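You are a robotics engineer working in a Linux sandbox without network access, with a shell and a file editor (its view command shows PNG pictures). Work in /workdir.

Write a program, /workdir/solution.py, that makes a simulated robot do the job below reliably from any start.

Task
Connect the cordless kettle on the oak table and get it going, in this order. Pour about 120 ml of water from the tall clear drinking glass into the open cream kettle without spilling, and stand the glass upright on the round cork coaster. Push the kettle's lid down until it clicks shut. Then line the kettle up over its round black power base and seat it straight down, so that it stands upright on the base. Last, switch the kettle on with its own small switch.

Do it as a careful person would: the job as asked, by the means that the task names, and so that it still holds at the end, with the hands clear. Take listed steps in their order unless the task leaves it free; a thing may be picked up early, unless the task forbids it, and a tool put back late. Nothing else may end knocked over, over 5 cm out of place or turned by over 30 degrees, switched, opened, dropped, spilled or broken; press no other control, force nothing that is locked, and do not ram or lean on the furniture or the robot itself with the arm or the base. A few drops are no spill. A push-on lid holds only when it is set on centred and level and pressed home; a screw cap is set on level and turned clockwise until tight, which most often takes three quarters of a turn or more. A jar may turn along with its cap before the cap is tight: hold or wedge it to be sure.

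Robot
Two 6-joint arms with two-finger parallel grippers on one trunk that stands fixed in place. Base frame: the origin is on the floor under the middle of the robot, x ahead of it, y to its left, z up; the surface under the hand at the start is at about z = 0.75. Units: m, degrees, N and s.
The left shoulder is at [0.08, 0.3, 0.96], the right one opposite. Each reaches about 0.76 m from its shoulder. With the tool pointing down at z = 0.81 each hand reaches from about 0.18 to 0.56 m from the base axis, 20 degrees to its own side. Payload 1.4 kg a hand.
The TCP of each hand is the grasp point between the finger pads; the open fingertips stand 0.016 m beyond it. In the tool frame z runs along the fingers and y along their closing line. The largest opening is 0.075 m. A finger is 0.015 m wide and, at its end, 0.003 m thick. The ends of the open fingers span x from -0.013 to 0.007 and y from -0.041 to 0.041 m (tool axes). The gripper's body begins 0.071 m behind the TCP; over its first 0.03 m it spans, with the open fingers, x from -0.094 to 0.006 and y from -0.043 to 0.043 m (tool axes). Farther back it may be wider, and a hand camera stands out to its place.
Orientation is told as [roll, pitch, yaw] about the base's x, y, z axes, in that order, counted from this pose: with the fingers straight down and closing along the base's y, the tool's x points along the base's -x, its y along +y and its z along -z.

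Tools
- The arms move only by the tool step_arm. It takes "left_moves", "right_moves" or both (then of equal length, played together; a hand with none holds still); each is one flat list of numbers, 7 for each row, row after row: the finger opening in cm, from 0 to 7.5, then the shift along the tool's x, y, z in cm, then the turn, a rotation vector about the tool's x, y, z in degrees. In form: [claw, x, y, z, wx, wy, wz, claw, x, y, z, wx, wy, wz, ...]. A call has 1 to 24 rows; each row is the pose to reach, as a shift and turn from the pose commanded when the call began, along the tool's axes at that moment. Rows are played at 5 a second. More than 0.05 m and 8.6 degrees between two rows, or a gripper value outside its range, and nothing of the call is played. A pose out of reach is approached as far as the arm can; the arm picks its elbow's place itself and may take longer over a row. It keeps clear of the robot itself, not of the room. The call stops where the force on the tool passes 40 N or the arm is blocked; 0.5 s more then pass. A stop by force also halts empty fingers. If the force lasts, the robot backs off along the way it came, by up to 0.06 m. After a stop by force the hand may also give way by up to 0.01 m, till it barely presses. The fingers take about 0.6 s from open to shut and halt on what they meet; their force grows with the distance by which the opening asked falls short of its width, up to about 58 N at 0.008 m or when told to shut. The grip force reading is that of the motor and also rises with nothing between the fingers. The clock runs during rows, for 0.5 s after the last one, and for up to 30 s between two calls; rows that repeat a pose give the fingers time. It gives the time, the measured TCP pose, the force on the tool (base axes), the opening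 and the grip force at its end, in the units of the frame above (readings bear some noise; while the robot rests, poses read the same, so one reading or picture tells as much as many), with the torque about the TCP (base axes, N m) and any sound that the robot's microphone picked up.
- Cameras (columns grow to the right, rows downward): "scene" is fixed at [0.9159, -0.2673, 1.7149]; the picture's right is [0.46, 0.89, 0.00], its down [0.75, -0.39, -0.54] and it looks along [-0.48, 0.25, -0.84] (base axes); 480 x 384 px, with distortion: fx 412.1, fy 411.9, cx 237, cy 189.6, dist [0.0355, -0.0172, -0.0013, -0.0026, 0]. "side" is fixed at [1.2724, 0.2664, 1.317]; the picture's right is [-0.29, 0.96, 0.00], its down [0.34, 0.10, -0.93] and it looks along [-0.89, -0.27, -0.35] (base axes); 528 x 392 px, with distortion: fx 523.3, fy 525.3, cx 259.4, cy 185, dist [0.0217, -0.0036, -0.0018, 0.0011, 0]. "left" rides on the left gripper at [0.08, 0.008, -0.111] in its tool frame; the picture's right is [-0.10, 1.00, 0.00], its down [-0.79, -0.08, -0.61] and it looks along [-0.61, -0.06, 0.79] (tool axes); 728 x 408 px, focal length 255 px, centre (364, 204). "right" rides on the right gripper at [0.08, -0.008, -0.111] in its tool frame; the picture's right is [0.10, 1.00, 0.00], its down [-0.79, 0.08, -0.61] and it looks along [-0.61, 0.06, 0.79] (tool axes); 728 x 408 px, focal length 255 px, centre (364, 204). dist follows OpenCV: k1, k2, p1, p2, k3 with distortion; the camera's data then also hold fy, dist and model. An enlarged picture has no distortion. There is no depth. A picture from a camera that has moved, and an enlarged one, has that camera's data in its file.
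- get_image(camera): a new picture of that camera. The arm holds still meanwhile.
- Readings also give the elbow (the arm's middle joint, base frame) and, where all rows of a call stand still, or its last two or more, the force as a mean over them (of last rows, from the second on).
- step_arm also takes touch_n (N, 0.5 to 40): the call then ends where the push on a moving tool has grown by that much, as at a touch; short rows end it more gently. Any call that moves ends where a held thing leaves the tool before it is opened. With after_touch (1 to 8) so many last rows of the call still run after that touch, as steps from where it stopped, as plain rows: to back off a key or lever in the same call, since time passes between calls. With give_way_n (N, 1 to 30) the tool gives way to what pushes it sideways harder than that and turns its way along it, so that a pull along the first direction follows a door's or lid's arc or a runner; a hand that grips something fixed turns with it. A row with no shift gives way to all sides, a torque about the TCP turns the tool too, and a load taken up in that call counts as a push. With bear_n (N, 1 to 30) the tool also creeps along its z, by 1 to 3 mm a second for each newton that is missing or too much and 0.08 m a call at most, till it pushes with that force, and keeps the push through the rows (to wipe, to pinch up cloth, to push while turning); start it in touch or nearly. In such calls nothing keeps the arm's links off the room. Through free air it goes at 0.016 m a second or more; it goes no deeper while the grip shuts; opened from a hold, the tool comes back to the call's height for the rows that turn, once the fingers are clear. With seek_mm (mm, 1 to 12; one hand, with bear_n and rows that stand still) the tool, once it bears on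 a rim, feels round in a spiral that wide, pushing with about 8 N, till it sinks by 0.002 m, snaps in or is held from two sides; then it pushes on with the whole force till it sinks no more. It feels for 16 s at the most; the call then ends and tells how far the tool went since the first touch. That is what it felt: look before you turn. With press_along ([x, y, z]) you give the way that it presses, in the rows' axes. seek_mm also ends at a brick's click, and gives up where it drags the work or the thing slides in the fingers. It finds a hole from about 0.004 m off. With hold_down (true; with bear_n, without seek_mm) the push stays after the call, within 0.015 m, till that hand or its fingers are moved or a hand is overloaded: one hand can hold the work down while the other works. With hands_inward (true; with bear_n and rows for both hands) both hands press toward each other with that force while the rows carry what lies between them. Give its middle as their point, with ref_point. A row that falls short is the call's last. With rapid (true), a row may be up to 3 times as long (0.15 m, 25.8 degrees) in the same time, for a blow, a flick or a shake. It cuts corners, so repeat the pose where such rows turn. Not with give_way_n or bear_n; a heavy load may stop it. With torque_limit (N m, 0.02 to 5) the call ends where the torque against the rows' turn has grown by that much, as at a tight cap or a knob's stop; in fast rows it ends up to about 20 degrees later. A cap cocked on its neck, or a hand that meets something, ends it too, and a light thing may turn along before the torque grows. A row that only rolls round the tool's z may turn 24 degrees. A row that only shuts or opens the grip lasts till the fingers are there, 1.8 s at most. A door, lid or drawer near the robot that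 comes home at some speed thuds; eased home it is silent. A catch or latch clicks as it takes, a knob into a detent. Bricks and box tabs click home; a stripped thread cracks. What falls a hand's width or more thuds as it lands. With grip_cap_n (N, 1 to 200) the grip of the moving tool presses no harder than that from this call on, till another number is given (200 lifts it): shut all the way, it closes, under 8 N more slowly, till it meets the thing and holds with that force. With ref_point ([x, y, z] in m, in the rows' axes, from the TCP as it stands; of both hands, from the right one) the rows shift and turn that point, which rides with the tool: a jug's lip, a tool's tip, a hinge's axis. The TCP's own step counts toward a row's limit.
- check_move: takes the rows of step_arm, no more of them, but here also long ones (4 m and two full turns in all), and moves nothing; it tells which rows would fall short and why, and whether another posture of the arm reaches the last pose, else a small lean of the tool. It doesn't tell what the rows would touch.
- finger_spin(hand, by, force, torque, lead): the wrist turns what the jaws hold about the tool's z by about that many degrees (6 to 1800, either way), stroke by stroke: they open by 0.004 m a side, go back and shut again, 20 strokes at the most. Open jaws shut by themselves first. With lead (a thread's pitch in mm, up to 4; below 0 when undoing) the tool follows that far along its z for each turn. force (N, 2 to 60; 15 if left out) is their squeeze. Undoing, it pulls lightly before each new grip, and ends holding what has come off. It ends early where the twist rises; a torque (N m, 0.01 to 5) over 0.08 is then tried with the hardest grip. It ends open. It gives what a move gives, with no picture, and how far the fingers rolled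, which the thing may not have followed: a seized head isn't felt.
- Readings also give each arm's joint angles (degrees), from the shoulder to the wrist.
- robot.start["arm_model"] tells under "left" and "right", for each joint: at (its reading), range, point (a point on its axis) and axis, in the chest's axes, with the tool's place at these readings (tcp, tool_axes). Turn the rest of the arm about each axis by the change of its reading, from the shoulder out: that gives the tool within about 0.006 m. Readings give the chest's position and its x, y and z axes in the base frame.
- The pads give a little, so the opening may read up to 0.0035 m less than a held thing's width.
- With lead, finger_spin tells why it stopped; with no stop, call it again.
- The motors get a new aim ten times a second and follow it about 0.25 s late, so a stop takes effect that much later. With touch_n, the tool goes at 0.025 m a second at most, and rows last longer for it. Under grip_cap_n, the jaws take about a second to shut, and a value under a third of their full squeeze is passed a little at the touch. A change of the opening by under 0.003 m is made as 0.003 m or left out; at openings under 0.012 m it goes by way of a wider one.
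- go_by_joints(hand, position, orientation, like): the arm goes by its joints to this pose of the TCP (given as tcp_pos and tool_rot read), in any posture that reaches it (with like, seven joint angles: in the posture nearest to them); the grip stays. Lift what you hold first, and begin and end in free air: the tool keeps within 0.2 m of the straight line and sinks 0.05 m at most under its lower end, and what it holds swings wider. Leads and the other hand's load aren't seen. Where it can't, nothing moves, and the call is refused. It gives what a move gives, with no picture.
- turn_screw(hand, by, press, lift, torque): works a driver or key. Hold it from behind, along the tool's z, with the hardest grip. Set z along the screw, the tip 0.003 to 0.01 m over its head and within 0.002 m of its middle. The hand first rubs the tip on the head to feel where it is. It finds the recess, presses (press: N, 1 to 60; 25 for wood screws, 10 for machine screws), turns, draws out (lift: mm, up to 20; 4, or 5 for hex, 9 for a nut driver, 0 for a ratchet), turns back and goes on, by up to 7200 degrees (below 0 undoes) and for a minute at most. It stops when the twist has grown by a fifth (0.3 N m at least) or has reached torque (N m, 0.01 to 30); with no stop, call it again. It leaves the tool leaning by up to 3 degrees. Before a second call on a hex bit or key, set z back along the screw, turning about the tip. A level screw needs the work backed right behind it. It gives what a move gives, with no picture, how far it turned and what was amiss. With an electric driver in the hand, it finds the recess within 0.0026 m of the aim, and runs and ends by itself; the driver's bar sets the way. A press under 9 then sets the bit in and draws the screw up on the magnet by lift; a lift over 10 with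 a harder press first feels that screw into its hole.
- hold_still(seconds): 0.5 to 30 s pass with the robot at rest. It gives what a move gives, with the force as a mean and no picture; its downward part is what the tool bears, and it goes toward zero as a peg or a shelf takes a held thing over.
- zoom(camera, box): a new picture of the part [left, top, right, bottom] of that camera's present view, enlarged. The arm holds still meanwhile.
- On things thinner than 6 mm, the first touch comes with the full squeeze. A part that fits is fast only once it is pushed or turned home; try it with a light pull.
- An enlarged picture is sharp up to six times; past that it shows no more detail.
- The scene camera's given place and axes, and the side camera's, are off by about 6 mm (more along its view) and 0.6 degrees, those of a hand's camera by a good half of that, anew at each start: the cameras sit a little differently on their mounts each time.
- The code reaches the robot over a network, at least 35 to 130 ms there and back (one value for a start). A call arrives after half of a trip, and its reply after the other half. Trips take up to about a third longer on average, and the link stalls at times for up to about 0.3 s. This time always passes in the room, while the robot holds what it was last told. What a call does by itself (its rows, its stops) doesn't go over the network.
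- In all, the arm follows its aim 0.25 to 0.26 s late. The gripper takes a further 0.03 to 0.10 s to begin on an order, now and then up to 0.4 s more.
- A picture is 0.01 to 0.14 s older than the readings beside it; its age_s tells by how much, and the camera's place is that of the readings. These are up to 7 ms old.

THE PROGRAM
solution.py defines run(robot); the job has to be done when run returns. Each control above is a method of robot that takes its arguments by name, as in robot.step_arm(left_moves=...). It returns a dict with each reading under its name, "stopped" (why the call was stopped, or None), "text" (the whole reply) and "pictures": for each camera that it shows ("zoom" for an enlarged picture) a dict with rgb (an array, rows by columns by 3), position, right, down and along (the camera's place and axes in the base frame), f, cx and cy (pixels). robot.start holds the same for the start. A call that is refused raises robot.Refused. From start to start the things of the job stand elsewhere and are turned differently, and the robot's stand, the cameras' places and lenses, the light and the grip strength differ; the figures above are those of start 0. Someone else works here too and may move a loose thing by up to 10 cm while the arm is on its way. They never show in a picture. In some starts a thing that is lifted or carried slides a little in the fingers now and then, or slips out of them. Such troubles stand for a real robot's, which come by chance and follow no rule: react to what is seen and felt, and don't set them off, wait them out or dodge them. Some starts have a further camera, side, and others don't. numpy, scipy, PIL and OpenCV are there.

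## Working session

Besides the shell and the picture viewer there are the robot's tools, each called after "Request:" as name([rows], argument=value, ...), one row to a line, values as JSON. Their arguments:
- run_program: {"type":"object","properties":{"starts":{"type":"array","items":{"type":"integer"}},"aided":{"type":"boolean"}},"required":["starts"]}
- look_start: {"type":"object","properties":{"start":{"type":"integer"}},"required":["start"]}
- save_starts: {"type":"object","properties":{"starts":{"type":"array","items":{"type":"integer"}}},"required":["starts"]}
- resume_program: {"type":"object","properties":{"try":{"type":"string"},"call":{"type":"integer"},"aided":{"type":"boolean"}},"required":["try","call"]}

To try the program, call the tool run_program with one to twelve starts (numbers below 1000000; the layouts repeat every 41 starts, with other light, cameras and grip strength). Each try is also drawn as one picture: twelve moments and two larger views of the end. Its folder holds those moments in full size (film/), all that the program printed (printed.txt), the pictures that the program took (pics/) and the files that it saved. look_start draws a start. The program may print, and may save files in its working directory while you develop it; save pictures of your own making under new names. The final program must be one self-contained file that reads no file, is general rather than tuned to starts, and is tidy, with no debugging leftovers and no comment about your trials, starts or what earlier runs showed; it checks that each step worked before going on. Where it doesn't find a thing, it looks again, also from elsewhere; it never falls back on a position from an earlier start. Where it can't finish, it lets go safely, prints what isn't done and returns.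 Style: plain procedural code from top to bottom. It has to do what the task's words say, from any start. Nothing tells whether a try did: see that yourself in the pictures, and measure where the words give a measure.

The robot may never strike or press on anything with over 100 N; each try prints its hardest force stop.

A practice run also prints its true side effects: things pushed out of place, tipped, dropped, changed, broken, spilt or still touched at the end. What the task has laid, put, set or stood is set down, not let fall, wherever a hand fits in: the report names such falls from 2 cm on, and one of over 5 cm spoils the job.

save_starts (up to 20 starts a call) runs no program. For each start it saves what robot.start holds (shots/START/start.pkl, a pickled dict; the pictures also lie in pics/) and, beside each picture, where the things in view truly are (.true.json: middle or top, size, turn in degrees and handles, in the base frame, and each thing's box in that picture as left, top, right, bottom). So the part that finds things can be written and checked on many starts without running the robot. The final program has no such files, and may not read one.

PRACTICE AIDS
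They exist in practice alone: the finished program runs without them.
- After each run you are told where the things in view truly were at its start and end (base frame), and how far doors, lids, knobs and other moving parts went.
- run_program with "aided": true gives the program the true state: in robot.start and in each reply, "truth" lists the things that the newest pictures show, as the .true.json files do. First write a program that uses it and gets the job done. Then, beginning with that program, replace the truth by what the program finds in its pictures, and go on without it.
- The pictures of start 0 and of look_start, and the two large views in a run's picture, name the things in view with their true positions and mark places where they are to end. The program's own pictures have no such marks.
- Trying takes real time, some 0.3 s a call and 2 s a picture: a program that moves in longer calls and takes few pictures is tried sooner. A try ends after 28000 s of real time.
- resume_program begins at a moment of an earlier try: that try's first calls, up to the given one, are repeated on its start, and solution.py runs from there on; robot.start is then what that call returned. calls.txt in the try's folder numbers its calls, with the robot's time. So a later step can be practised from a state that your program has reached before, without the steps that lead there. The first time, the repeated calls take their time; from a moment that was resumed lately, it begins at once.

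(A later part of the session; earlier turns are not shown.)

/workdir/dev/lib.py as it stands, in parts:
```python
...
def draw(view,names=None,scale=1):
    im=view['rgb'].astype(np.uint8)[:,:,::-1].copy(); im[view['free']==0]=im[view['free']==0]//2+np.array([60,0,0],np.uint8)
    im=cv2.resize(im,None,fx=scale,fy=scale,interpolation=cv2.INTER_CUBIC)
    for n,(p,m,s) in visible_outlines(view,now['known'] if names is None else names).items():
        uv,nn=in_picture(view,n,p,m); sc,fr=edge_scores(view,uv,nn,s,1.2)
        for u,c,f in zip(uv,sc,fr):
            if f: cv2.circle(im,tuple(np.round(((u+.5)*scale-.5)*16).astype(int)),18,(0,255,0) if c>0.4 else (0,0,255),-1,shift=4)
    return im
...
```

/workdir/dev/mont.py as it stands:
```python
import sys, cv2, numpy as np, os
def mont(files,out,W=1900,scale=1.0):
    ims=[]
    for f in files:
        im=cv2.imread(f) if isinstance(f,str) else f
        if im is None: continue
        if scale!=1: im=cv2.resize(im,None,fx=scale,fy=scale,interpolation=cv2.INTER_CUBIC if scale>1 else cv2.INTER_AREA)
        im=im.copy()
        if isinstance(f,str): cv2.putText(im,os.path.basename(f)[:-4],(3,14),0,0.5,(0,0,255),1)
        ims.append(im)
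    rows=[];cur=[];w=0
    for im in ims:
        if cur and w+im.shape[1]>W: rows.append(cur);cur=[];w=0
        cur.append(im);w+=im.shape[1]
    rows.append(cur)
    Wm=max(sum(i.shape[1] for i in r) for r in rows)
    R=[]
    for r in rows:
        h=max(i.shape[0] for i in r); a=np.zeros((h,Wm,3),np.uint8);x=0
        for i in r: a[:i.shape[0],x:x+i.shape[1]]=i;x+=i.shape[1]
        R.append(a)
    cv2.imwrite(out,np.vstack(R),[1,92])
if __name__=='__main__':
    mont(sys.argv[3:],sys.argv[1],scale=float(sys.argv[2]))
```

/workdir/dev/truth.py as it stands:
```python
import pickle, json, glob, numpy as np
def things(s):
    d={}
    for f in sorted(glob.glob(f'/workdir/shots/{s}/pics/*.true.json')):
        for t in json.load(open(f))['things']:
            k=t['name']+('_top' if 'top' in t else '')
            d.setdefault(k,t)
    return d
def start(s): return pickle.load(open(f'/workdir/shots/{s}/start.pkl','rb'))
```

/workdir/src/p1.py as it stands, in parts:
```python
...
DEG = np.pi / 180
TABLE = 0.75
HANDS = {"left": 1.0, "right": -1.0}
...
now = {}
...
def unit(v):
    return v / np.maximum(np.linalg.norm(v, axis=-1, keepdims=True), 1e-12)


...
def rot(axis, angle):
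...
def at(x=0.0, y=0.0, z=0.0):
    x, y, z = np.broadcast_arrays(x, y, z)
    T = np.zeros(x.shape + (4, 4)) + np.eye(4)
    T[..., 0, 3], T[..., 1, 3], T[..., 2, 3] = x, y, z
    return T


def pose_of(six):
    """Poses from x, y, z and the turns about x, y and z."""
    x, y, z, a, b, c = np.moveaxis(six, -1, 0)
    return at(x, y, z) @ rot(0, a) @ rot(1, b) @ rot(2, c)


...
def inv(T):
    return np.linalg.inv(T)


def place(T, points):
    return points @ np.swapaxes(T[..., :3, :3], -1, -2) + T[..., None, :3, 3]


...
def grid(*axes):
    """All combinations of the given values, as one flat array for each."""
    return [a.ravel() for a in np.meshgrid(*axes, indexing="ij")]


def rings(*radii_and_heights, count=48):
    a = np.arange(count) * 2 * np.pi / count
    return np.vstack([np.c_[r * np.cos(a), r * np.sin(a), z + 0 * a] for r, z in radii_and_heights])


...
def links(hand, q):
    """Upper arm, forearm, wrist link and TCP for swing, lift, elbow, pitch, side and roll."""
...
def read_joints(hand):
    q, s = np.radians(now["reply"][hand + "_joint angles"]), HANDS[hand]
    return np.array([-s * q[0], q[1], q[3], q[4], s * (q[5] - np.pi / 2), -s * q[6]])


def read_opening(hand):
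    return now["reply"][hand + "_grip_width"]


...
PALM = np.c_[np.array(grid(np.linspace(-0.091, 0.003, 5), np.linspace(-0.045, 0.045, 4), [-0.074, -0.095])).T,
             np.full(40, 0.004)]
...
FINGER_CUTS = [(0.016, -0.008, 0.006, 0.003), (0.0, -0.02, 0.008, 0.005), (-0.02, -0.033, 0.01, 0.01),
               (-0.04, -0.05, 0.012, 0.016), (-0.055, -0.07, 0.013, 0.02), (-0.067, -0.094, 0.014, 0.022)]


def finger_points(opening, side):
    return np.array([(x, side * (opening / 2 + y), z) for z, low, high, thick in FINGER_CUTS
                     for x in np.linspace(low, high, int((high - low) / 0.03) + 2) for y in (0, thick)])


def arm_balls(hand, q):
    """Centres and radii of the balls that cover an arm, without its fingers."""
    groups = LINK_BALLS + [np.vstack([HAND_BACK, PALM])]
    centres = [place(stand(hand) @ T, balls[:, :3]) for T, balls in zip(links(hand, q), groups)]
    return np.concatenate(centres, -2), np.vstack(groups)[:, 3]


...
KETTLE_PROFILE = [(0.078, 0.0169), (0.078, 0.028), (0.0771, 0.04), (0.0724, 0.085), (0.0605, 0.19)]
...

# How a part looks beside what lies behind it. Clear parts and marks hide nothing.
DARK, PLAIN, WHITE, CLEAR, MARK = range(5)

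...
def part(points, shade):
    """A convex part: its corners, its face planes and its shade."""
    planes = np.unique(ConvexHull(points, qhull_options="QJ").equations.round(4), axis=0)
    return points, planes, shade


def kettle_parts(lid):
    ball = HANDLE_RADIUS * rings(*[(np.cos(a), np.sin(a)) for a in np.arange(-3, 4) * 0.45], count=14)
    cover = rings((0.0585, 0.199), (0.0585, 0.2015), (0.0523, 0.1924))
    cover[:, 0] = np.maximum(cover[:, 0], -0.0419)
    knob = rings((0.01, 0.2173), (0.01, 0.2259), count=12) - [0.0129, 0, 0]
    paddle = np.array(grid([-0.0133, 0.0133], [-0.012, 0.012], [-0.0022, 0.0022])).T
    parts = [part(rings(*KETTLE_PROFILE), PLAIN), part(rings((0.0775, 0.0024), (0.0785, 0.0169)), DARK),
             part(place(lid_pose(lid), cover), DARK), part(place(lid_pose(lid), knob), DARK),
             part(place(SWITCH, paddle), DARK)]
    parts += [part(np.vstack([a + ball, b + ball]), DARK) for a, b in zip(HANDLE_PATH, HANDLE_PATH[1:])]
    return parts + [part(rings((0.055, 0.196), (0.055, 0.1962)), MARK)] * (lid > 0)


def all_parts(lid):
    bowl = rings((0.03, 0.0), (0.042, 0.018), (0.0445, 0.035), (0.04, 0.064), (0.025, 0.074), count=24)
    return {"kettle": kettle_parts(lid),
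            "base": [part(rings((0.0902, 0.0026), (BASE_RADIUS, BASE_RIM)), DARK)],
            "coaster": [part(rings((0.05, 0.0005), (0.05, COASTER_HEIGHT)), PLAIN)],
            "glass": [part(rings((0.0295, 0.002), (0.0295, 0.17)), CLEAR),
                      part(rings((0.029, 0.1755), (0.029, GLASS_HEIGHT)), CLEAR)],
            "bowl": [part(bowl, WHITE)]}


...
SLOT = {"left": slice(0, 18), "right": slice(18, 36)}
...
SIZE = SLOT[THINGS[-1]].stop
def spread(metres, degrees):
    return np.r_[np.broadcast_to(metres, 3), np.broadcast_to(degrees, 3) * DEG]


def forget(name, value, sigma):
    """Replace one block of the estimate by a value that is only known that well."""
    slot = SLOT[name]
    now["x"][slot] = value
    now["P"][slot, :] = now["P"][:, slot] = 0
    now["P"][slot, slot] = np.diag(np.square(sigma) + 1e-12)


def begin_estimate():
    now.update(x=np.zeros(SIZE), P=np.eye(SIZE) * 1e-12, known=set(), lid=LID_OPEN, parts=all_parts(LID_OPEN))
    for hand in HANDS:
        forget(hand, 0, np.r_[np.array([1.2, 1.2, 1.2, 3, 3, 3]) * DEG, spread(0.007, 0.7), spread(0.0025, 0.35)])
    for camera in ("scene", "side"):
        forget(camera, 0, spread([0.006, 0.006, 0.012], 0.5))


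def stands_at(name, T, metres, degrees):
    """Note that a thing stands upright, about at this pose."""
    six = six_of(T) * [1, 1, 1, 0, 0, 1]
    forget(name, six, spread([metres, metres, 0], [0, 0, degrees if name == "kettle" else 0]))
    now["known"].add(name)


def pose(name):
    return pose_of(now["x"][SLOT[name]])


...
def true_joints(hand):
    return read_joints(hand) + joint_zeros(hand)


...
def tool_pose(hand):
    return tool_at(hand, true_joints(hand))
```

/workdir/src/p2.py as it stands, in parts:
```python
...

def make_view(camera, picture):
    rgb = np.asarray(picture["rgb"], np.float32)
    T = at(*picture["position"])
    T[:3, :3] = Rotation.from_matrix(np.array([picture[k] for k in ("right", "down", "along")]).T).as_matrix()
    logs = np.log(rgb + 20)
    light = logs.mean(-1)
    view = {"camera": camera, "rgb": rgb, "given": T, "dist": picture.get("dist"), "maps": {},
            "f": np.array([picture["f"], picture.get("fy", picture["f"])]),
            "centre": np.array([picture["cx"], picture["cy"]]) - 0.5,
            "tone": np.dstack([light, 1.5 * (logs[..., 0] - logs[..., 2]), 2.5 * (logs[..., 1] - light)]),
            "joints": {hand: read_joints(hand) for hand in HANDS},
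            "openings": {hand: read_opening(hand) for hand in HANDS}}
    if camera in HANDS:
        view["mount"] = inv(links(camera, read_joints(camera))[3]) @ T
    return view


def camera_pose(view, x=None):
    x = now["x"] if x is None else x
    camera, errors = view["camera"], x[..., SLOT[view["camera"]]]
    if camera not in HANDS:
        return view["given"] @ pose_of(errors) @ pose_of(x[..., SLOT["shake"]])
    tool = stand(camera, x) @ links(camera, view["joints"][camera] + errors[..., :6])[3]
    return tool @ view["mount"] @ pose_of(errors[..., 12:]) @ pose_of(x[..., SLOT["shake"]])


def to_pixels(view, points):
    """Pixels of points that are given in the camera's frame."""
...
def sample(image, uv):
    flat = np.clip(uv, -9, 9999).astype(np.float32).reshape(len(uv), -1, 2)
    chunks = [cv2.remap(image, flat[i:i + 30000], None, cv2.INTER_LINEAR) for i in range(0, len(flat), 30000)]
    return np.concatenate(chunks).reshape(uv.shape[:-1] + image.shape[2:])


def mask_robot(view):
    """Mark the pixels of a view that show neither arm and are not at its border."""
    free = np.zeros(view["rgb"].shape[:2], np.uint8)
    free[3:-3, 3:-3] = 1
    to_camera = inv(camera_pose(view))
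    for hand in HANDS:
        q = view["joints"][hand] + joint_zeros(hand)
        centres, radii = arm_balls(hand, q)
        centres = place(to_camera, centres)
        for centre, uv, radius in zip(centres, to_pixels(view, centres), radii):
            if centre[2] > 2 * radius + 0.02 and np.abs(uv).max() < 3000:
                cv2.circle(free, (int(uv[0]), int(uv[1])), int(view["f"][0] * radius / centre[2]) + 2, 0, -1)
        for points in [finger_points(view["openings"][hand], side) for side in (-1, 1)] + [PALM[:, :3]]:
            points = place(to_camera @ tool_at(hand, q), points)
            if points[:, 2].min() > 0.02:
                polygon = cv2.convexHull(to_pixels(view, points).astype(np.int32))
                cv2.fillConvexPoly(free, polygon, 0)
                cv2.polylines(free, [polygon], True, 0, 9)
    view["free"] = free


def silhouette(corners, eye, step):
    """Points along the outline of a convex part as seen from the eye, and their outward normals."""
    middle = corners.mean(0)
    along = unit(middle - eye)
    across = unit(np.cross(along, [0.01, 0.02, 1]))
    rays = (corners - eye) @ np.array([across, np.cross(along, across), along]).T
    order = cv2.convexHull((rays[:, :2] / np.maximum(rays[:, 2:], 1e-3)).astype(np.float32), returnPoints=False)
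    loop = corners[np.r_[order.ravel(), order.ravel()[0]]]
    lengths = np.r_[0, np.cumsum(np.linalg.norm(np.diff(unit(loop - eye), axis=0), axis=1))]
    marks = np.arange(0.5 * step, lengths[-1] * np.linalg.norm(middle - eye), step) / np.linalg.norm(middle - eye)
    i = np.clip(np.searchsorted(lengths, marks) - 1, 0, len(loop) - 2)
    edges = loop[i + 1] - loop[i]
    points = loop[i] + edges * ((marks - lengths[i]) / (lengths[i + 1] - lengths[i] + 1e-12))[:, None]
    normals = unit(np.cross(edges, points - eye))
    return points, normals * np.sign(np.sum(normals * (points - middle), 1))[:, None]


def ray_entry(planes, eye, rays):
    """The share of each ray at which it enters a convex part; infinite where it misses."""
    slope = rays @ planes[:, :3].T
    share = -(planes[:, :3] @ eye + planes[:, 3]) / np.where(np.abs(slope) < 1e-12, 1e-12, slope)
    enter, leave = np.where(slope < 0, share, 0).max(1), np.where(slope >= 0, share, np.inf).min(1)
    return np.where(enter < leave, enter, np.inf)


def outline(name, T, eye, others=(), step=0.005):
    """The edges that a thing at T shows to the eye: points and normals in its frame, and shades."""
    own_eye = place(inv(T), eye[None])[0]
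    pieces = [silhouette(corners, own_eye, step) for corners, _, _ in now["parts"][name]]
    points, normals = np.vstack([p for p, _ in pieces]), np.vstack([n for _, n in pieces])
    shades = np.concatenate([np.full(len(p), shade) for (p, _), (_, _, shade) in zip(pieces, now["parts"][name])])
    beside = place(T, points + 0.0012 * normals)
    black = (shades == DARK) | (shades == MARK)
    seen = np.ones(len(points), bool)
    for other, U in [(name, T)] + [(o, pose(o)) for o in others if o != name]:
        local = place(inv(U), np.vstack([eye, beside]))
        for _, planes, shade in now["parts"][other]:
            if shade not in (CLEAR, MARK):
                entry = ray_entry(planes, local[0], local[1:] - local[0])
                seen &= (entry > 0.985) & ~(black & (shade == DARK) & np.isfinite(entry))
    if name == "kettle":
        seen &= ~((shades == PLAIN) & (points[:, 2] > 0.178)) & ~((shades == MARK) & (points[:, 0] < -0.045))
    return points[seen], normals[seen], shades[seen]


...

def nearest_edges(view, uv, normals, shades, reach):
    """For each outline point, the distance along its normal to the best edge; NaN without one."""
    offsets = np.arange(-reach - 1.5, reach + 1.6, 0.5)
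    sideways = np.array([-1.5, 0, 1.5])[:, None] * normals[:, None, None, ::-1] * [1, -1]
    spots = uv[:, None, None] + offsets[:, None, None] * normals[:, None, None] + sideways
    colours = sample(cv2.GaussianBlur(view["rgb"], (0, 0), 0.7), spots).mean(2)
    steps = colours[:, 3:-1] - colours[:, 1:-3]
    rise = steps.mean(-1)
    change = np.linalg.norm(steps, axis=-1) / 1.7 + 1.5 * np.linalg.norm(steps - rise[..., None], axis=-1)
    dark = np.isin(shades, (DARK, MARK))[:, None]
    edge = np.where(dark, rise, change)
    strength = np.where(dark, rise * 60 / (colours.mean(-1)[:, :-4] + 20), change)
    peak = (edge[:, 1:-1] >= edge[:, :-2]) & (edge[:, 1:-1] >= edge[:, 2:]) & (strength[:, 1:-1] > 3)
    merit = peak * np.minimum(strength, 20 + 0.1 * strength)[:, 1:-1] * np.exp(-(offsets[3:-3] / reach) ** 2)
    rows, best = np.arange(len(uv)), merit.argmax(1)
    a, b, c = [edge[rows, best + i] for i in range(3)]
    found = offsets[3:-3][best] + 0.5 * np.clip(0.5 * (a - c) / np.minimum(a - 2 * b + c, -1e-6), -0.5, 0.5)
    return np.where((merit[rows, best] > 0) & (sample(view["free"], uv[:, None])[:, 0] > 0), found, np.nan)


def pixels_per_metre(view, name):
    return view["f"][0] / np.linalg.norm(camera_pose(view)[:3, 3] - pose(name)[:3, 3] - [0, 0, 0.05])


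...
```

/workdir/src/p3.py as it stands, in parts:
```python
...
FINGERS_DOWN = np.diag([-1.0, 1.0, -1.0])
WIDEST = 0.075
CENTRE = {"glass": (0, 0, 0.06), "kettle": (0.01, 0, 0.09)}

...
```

View /workdir/v/a.jpg

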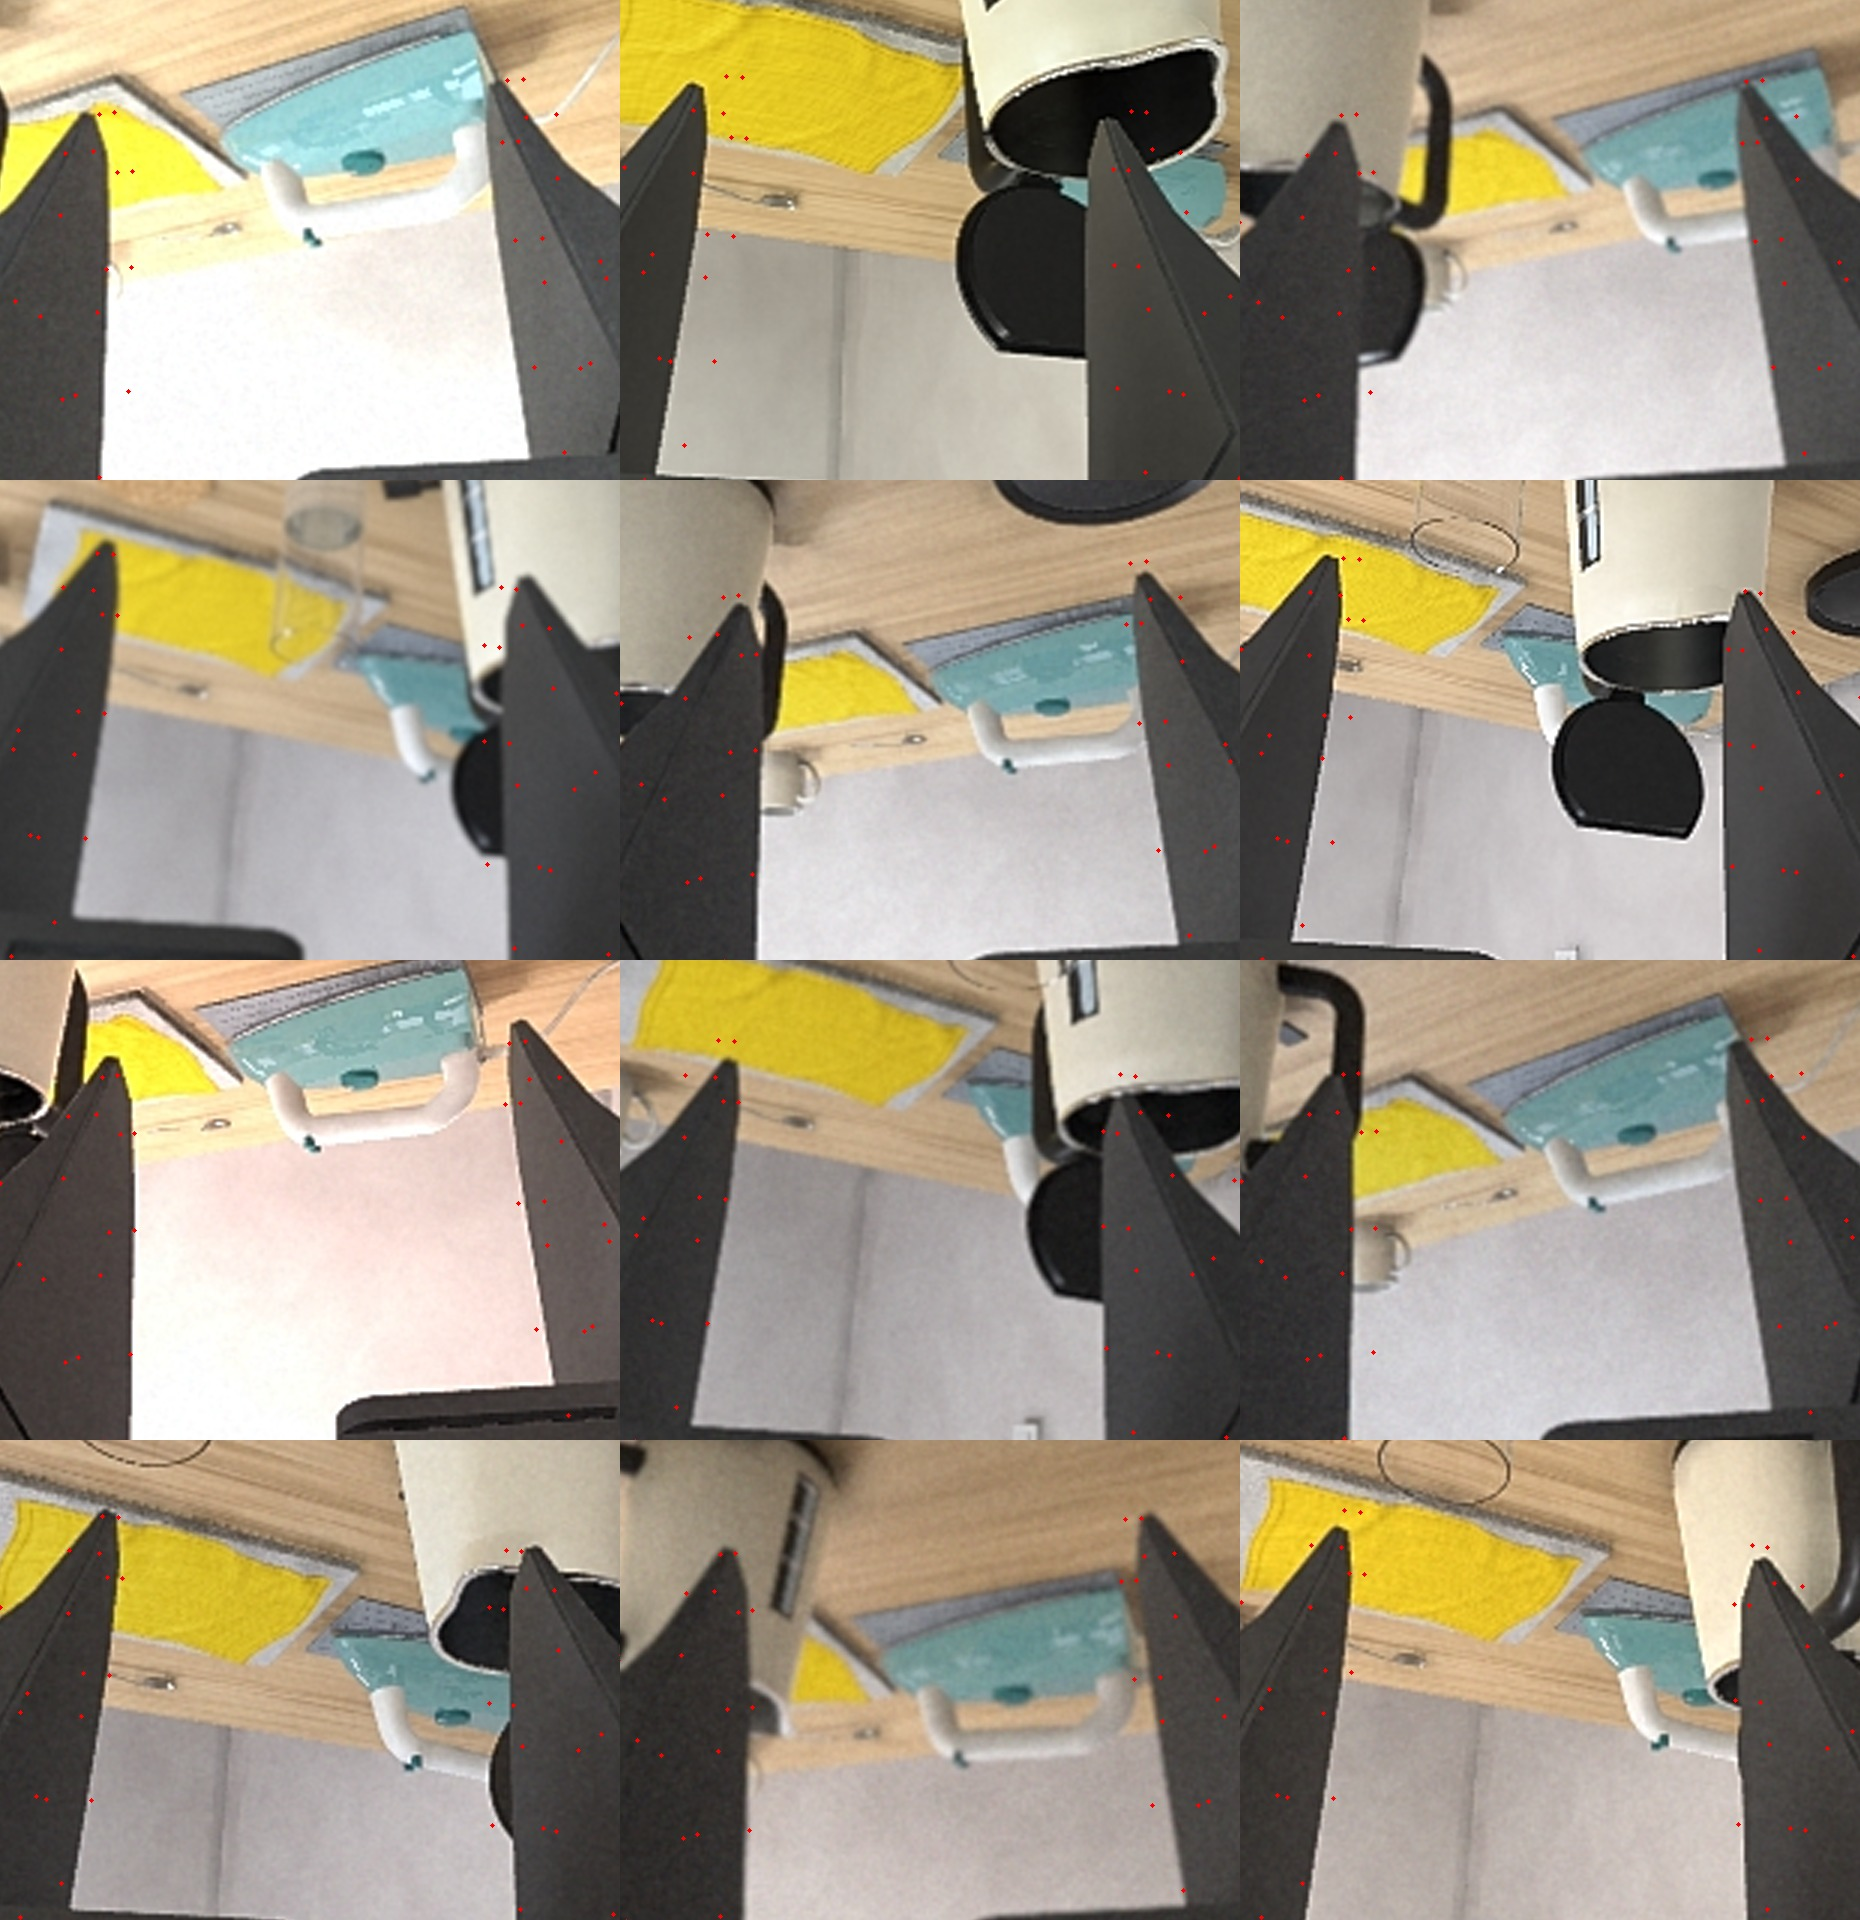

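```bash
cd /workdir; python3 - <<'E'
p='src/p1.py'; s=open(p).read()
s=s.replace("DARK, PLAIN, WHITE, CLEAR, MARK = range(5)","DARK, CREAM, CORK, WHITE, CLEAR, MARK = range(6)")
s=s.replace("part(rings(*KETTLE_PROFILE), PLAIN)","part(rings(*KETTLE_PROFILE), CREAM)").replace("COASTER_HEIGHT)), PLAIN)","COASTER_HEIGHT)), CORK)")
s=s.replace("# How a part looks beside what lies behind it. Clear parts and marks hide nothing.","# How a part looks. Clear parts and marks (dark spots, such as the open mouth) hide nothing.")
open(p,'w').write(s)
p='src/p2.py'; s=open(p).read()
s=s.replace("(shades == PLAIN)","(shades == CREAM)")
a=s.index("def make_view"); b=s.index("def camera_pose")
s=s[:a]+'''def make_view(camera, picture):
    T = at(*picture["position"])
    T[:3, :3] = Rotation.from_matrix(np.array([picture[k] for k in ("right", "down", "along")]).T).as_matrix()
    view = {"camera": camera, "rgb": np.asarray(picture["rgb"], np.float32), "given": T, "maps": {},
            "f": np.array([picture["f"], picture.get("fy", picture["f"])]), "dist": picture.get("dist"),
            "centre": np.array([picture["cx"], picture["cy"]]) - 0.5,
            "joints": {hand: read_joints(hand) for hand in HANDS}}
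    if camera in HANDS:
        view["mount"] = inv(links(camera, read_joints(camera))[3]) @ T
    view["free"] = free_of_robot(view)
    return view


'''+s[b:]
a=s.index("def mask_robot"); b=s.index("def silhouette")
s=s[:a]+'''def free_of_robot(view):
    """Marks the pixels of a new view that show neither arm and are not at its border."""
    free = np.zeros(view["rgb"].shape[:2], np.uint8)
    free[3:-3, 3:-3] = 1
    to_camera = inv(camera_pose(view))
    for hand in HANDS:
        centres, radii = arm_balls(hand, true_joints(hand))
        centres = place(to_camera, centres)
        for centre, uv, radius in zip(centres, to_pixels(view, centres), radii):
            if centre[2] > 2 * radius + 0.02 and np.abs(uv).max() < 3000:
                cv2.circle(free, (int(uv[0]), int(uv[1])), int(view["f"][0] * radius / centre[2]) + 2, 0, -1)
        palm = np.vstack([PALM[:, :3], [(0.012, -0.03, -0.053), (0.012, 0.03, -0.053)]])
        for points in [finger_points(read_opening(hand), side) for side in (-1, 1)] + [palm]:
            points = place(to_camera @ tool_pose(hand), points)
            if points[:, 2].min() > 0.02:
                polygon = cv2.convexHull(to_pixels(view, points).astype(np.int32))
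                cv2.fillConvexPoly(free, polygon, 0)
                cv2.polylines(free, [polygon], True, 0, 9)
    return free


'''+s[b:]
a=s.index("def outline(")
s=s[:a]+'''def outline(name, T, eye, step=0.005):
    """The edges that a thing at T shows to the eye: points and normals in its frame, and shades."""
    own_eye = place(inv(T), eye[None])[0]
    pieces = [silhouette(corners, own_eye, step) for corners, _, _ in now["parts"][name]]
    points, normals = np.vstack([p for p, _ in pieces]), np.vstack([n for _, n in pieces])
    shades = np.concatenate([np.full(len(p), shade) for (p, _), (_, _, shade) in zip(pieces, now["parts"][name])])
    beside = place(T, points + 0.0012 * normals)
    black = (shades == DARK) | (shades == MARK)
    seen = np.ones(len(points), bool)
    for other, U in [(name, T)] + [(other, pose(other)) for other in now["known"] - {name}]:
        local = place(inv(U), np.vstack([eye, beside]))
        for _, planes, shade in now["parts"][other]:
            if shade not in (CLEAR, MARK):
                entry = ray_entry(planes, local[0], local[1:] - local[0])
                seen &= (entry > 0.985) & ~(black & (shade == DARK) & np.isfinite(entry))
    if name == "kettle":
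        seen &= ~((shades == CREAM) & (points[:, 2] > 0.178)) & ~((shades == MARK) & (points[:, 0] < -0.045))
    return points[seen], normals[seen], shades[seen]


def finger_outline():
    """The edges of the wide open fingertips as their own camera sees them."""
    corners = FINGER_EDGE + [0, WIDEST / 2, 0]
    shares = np.linspace(0.1, 0.9, 6)[:, None, None]
    points = (corners[:-1] + shares * np.diff(corners, axis=0)).reshape(-1, 3)
    normals = unit(np.cross(np.tile(np.diff(corners, axis=0), (6, 1)), CAMERA_SPOT - points))
    mirror = [1, -1, 1]
    return np.vstack([points, points * mirror]), np.vstack([normals, normals * mirror]), np.full(2 * len(points), DARK)


def picture_maps(view, blur):
    """Maps of brightness gradient, of edge direction and of how well each shade fits the colour."""
    if blur not in view["maps"]:
        logs = np.log(view["rgb"] + 20)
        light, warmth = logs.mean(-1), logs[..., 0] - logs[..., 2]
        smooth = cv2.GaussianBlur(np.dstack([light, 1.5 * warmth, 2.5 * (logs[..., 1] - light)]), (0, 0), blur)
        gx, gy = [cv2.Sobel(smooth, cv2.CV_32F, *order) * (blur / 3) for order in ((1, 0), (0, 1))]
        xx, yy, xy = [cv2.GaussianBlur((a * b).sum(-1), (0, 0), blur) for a, b in ((gx, gx), (gy, gy), (gx, gy))]
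        bright = np.clip((light - 4.3) / 0.3, 0, 1)
        fits = np.dstack([(4.95 - light) / 0.35, np.minimum(bright, (0.55 - warmth) / 0.15),
                          np.minimum(bright, (warmth - 0.22) / 0.15), np.minimum(bright, (0.33 - warmth) / 0.15)])
        fits = cv2.dilate(cv2.GaussianBlur(np.clip(fits, 0, 1), (0, 0), 0.7), np.ones((2 * int(blur) + 1,) * 2))
        view["maps"][blur] = (np.dstack([gx[..., 0], gy[..., 0], xx - yy, 2 * xy]),
                              np.dstack([xx + yy, view["free"]]), fits)
    return view["maps"][blur]


def edge_scores(view, uv, normals, shades, blur):
    """How well each outline point lies on an edge of its kind (up to 1), and whether it is in view."""
    first, second, fits = picture_maps(view, blur)
    normals = normals.astype(np.float32)
    g, (energy, free) = sample(first, uv), np.moveaxis(sample(second, uv), -1, 0)
    nx, ny = normals.T
    lined_up = (g[..., 2] * (nx * nx - ny * ny) + g[..., 3] * (2 * nx * ny)) / (energy + 0.03 ** 2)
    lined_up = lined_up * np.where(lined_up > 0, (1 + lined_up) / 2, np.float32(0.4))
    shades = np.where(shades == MARK, DARK, shades)
    rise = np.tanh((g[..., 0] * nx + g[..., 1] * ny) / 0.3) * np.maximum(lined_up, 0.2)
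    fit = sample(fits, uv - 2 * normals)[..., np.arange(len(shades)), np.minimum(shades, WHITE)]
    fit = np.where(shades == CLEAR, 1, fit)
    return (fit * np.where(shades == DARK, rise, lined_up) - 0.4 * (1 - fit)) * free, free


def in_camera(view, name, x):
    if name == "fingers":
        return inv(view["mount"] @ pose_of(x[..., SLOT[view["camera"]]][..., 12:]))
    return inv(camera_pose(view, x)) @ pose_of(x[..., SLOT[name]])


def trace(view, name):
    """Pixels, normals and shades of a thing's outline in a view, and how the pixels follow the estimate."""
    points, normals, shades = finger_outline() if name == "fingers" else outline(
        name, pose(name), camera_pose(view)[:3, 3])
    T = in_camera(view, name, now["x"] + np.vstack([np.zeros(SIZE), 1e-5 * np.eye(SIZE)]))
    spots = place(T, points)
    uv = to_pixels(view, spots)
    near = (spots[0, :, 2] > 0.03) & ((uv[0] > -25) & (uv[0] < np.array(view["free"].shape[::-1]) + 25)).all(1)
    normals = normals @ T[0, :3, :3].T
    return (uv[0, near], unit(normals[near, :2]), shades[near],
            np.moveaxis((uv[1:, near] - uv[0, near]) / 1e-5, 0, -1), view["f"][0] / spots[0, near, 2])


def search_nearby(view, name):
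    """Move the estimate, within its uncertainty, to where a thing's outline best lies on edges."""
    uv, normals, shades, J, _ = [a[::2] for a in trace(view, name)]
    root = np.linalg.cholesky(now["P"] + 1e-14 * np.eye(SIZE))
    _, sizes, ways = np.linalg.svd((J @ root).reshape(-1, SIZE) / np.sqrt(len(uv)), full_matrices=False)
    ways, sizes = root @ ways[sizes > 0.8].T, sizes[sizes > 0.8]
    if len(sizes) == 0:
        return
    moves = (J @ ways).reshape(-1, len(sizes)).astype(np.float32)
    random = np.random.default_rng(0)
    tries = random.normal(size=(int(np.clip(5 * np.prod(1 + sizes / 1.5), 200, 12000)), len(sizes))) * 1.2
    tries[0] = 0
    for blur, scatter in ((2.5, 3.0), (2.5, 2.0), (1.2, 1.2), (1.2, 0.7), (1.2, 0)):
        shifted = uv.astype(np.float32) + (tries.astype(np.float32) @ moves.T).reshape(len(tries), -1, 2)
        scores = edge_scores(view, shifted, normals, shades, blur)[0].sum(1) - 0.3 * np.sum(tries ** 2, 1)
        best = tries[np.argsort(-scores)[:25]]
        steps = random.normal(size=(25, 30, len(sizes))) * np.minimum(scatter / sizes, 0.5)
        tries = np.vstack([best, (best[:, None] + steps).reshape(-1, len(sizes))])
    now["x"] = now["x"] + ways @ tries[0]


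'''+s[s.index("def nearest_edges"):s.index("def pixels_per_metre")]+'''def fit_outline(view, name, prior):
    """Fit the estimate to the edges near a thing's outline; gives the covariance that goes with it."""
    covariance = now["P"]
    for reach in (5, 3, 3):
        uv, normals, shades, J, scale = trace(view, name)
        if len(uv) < 10:
            break
        sigma = np.hypot(0.4, scale * np.choose(shades, [0.0004, 0.0005, 0.0006, 0.01, 0.001, 0.0007]))
        gap = nearest_edges(view, uv, normals, shades, reach)
        good = np.isfinite(gap)
        H = np.sum(J * normals[..., None], 1)[good] / sigma[good, None]
        gap = gap[good] / sigma[good]
        step = np.zeros(SIZE)
        for _ in range(6):
            weights = 1 / (1 + ((gap - H @ step) / (0.5 * reach)) ** 2) ** 2 / 9
            covariance = np.linalg.solve(np.eye(SIZE) + now["P"] @ (H.T * weights) @ H, now["P"])
            step = prior - now["x"] + covariance @ (H.T @ (weights * (gap - H @ (prior - now["x"]))))
        now["x"] = now["x"] + step
    return (covariance + covariance.T) / 2


LEAST_SUPPORT = {"kettle": 0.4, "base": 0.45, "coaster": 0.3, "glass": 0.25, "bowl": 0.25, "fingers": 0.4}


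def support(view, name):
    """By how much a thing's outline lies on edges better than is needed; 0 if too little of it is in view."""
    uv, normals, shades, _, _ = trace(view, name)
    if len(uv) < 25:
        return 0.0
    scores, free = edge_scores(view, uv[None], normals, shades, 1.2)
    return scores.sum() / free.sum() - LEAST_SUPPORT[name] if free.sum() >= (60 if name == "kettle" else 25) else 0.0


def take_in(view, name):
    """Update the estimate from a thing's outline in a view, if it is there. Gives its support."""
    if now.get("shaken") is not view:
        forget("shake", 0, spread(0.0012, 0.2) if view["camera"] in HANDS else spread(0.0003, 0.02))
        now["shaken"] = view
    if len(trace(view, name)[0]) < 25:
        return 0.0
    prior = now["x"]
    search_nearby(view, name)
    covariance = fit_outline(view, name, prior)
    merit = support(view, name)
    now["x"], now["P"] = (now["x"], covariance) if merit > 0 else (prior, now["P"])
    return merit


def place_scores(view, name, x, y, yaw, blur):
    """Summed edge scores, and the count of points in view, of a thing standing at each of these near places."""
    camera = camera_pose(view)
    middle = np.argmin(np.hypot(x - x.mean(), y - y.mean()))
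    facing = np.arctan2(camera[1, 3] - y, camera[0, 3] - x)
    poses = at(x, y, TABLE) @ rot(2, yaw + 0 * x if name == "kettle" else facing)
    points, normals, shades = outline(name, poses[middle], camera[:3, 3], 0.01 if name == "kettle" else 0.007)
    if len(points) < 5:
        return 0 * x, 0 * x
    T = inv(camera) @ poses
    uv = to_pixels(view, place(T, points).astype(np.float32))
    scores, free = edge_scores(view, uv, unit((normals @ T[middle, :3, :3].T)[:, :2]), shades, blur)
    return scores.sum(1), free.sum(1)


def best_place(views, name, x, y, yaw, blur):
    scores, counts = np.sum([place_scores(view, name, x, y, yaw, blur) for view in views], 0)
    scores = scores / (counts + 10 + 10 * len(views))
    return scores.max(), x[scores.argmax()], y[scores.argmax()], yaw


def search_table(views, name, low, high):
    """The pose between two corners of the table at which a thing best fits all the views."""
    step, tile, turn = (0.008, 0.16, 15 * DEG) if name == "kettle" else (0.004, 0.072, 2 * np.pi)
    corners = grid(np.arange(low[0], high[0], tile), np.arange(low[1], high[1], tile), np.arange(0, 6.2, turn))
    rough = [best_place(views, name, *grid(x + np.arange(0, tile, step), y + np.arange(0, tile, step)), yaw,
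                        1.2 if name == "glass" else 2.5) for x, y, yaw in zip(*corners)]
    near = np.linspace(-step, step, 9)
    _, x, y, yaw = max(best_place(views, name, *grid(x + near, y + near), yaw + more, 1.2)
                       for _, x, y, yaw in sorted(rough)[-6:]
                       for more in (np.arange(-2, 3) * turn / 4 if name == "kettle" else [0]))
    return at(x, y, TABLE) @ rot(2, yaw)


def find(name, views, low, high):
    """Search the views for a thing on the table, and keep the place that most of them bear out."""
    before = now["x"].copy(), now["P"].copy()
    groups = [[view for view in views if view["camera"] == camera] for camera in ("scene", "side", *HANDS)]
    tried, best = [], (0.0, *before)
    for group in [group for group in groups if group] + [views]:
        now.update(x=before[0].copy(), P=before[1].copy(), shaken=None)
        T = search_table(group, name, low, high)
        if any(np.abs(T - other)[:2].max(0) @ [0.1, 0, 0, 1] < 0.02 for other in tried):
            continue
        stands_at(name, T, 0.012, 5)
        rest = [view for view in views if not any(view is other for other in group)]
        merits = [take_in(view, name) for view in group + rest]
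        if min(merits) >= 0:
            tried.append(pose(name))
        best = max(best, (sum(merits), now["x"], now["P"]), key=lambda entry: entry[0])
    now.update(x=best[1], P=best[2], shaken=None)
    if best[0] < 0.15:
        now["known"].discard(name)
    return name in now["known"]
'''
open(p,'w').write(s)
p='src/p1.py'; s=open(p).read()
s=s.replace('''def finger_points(''','''# The outline of a fingertip from the hand's camera: along its inner side, round its end and back.
FINGER_EDGE = np.array([(-0.05, 0, -0.04), (-0.02, 0, 0), (-0.002, 0.0005, 0.012), (0.006, 0.001, 0.016),
                        (0.006, 0.003, 0.016), (0.008, 0.0065, 0), (0.01, 0.012, -0.016)])
CAMERA_SPOT = np.array([0.08, 0, -0.111])
WIDEST = 0.075


def finger_points(''').replace("(-0.067, -0.094, 0.014, 0.022)]\n\n\n# The outline","(-0.067, -0.094, 0.014, 0.022)]\n# The outline")
open(p,'w').write(s)
p='src/p3.py'; s=open(p).read(); s=s.replace("WIDEST = 0.075\n",""); open(p,'w').write(s)
p='dev/lib.py'; s=open(p).read()
a=s.index("    for n,(p,m,s) in visible"); b=s.index("        for u,c,f in zip")
s=s[:a]+"    for n in (now['known'] if names is None else names):\n        uv,nn,s,_,_=trace(view,n)\n        if len(uv)<2: continue\n        sc,fr=[a[0] for a in edge_scores(view,uv[None],nn,s,1.2)]\n"+s[b:]
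open(p,'w').write(s)
E
cat > dev/tg.py <<'E'
from lib import *
R=[];X=[];M=[];ims=[]
for s in range(40):
    st=start(s); now['reply']=st; begin_estimate()
    for h in HANDS:
        v=make_view(h,st['pictures'][h]); v['free'][:]=1; m=take_in(v,'fingers'); M.append(m)
        uv,nn,sh,J,sc=trace(v,'fingers')
        if m>0: R.append(nearest_edges(v,uv,nn,sh,4)/sc*1000); X.append(np.r_[now['x'][SLOT[h]][12:]*[1e3,1e3,1e3,57,57,57],(v['mount']@pose_of(now['x'][SLOT[h]][12:])@inv(v['mount']))[:3]@[0,0,0,1]*1000])
        if s<3: ims.append(draw(v,['fingers'],3)[420:900,780:1400])
print(np.array(M).round(2)); R=np.array(R); print(np.nanmedian(R,0).reshape(2,6,-1).transpose(0,2,1).round(1)); X=np.array(X); print(X.mean(0),X.std(0))
mont(ims,'../v/a.jpg')
E
cd dev; python3 tg.py
```

```text
[-0.4  -0.71 -0.54 -0.61 -0.61 -0.76 -0.57 -0.8  -0.49 -0.68 -0.67 -0.62 -0.65 -0.75 -0.59 -0.65 -0.59 -0.67 -0.52 -0.71 -0.57 -0.65 -0.67 -0.67 -0.52 -0.77 -0.44 -0.77 -0.35 -0.68 -0.39 -0.7  -0.46
 -0.68 -0.66 -0.68 -0.5  -0.65 -0.54 -0.72 -0.37 -0.67 -0.62 -0.7  -0.59 -0.8  -0.43 -0.64 -0.49 -0.81 -0.42 -0.73 -0.54 -0.63 -0.49 -0.77 -0.54 -0.72 -0.44 -0.71 -0.6  -0.7  -0.43 -0.67 -0.59 -0.64
 -0.52 -0.63 -0.6  -0.82 -0.68 -0.79 -0.45 -0.71 -0.53 -0.71 -0.48 -0.65 -0.5  -0.73]
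numpy/lib/_nanfunctions_impl.py:1214: RuntimeWarning: Mean of empty slice
  return np.nanmean(a, axis, out=out, keepdims=keepdims)
Traceback (most recent call last):
  File "/workdir/dev/tg.py", line 10, in <module>
    print(np.array(M).round(2)); R=np.array(R); print(np.nanmedian(R,0).reshape(2,6,-1).transpose(0,2,1).round(1)); X=np.array(X); print(X.mean(0),X.std(0))
                                                      ~~~~~~~~~~~~~~~~~~~~~~~~~^^^^^^^^
ValueError: cannot reshape array of size 1 into shape (2,6,newaxis)
```

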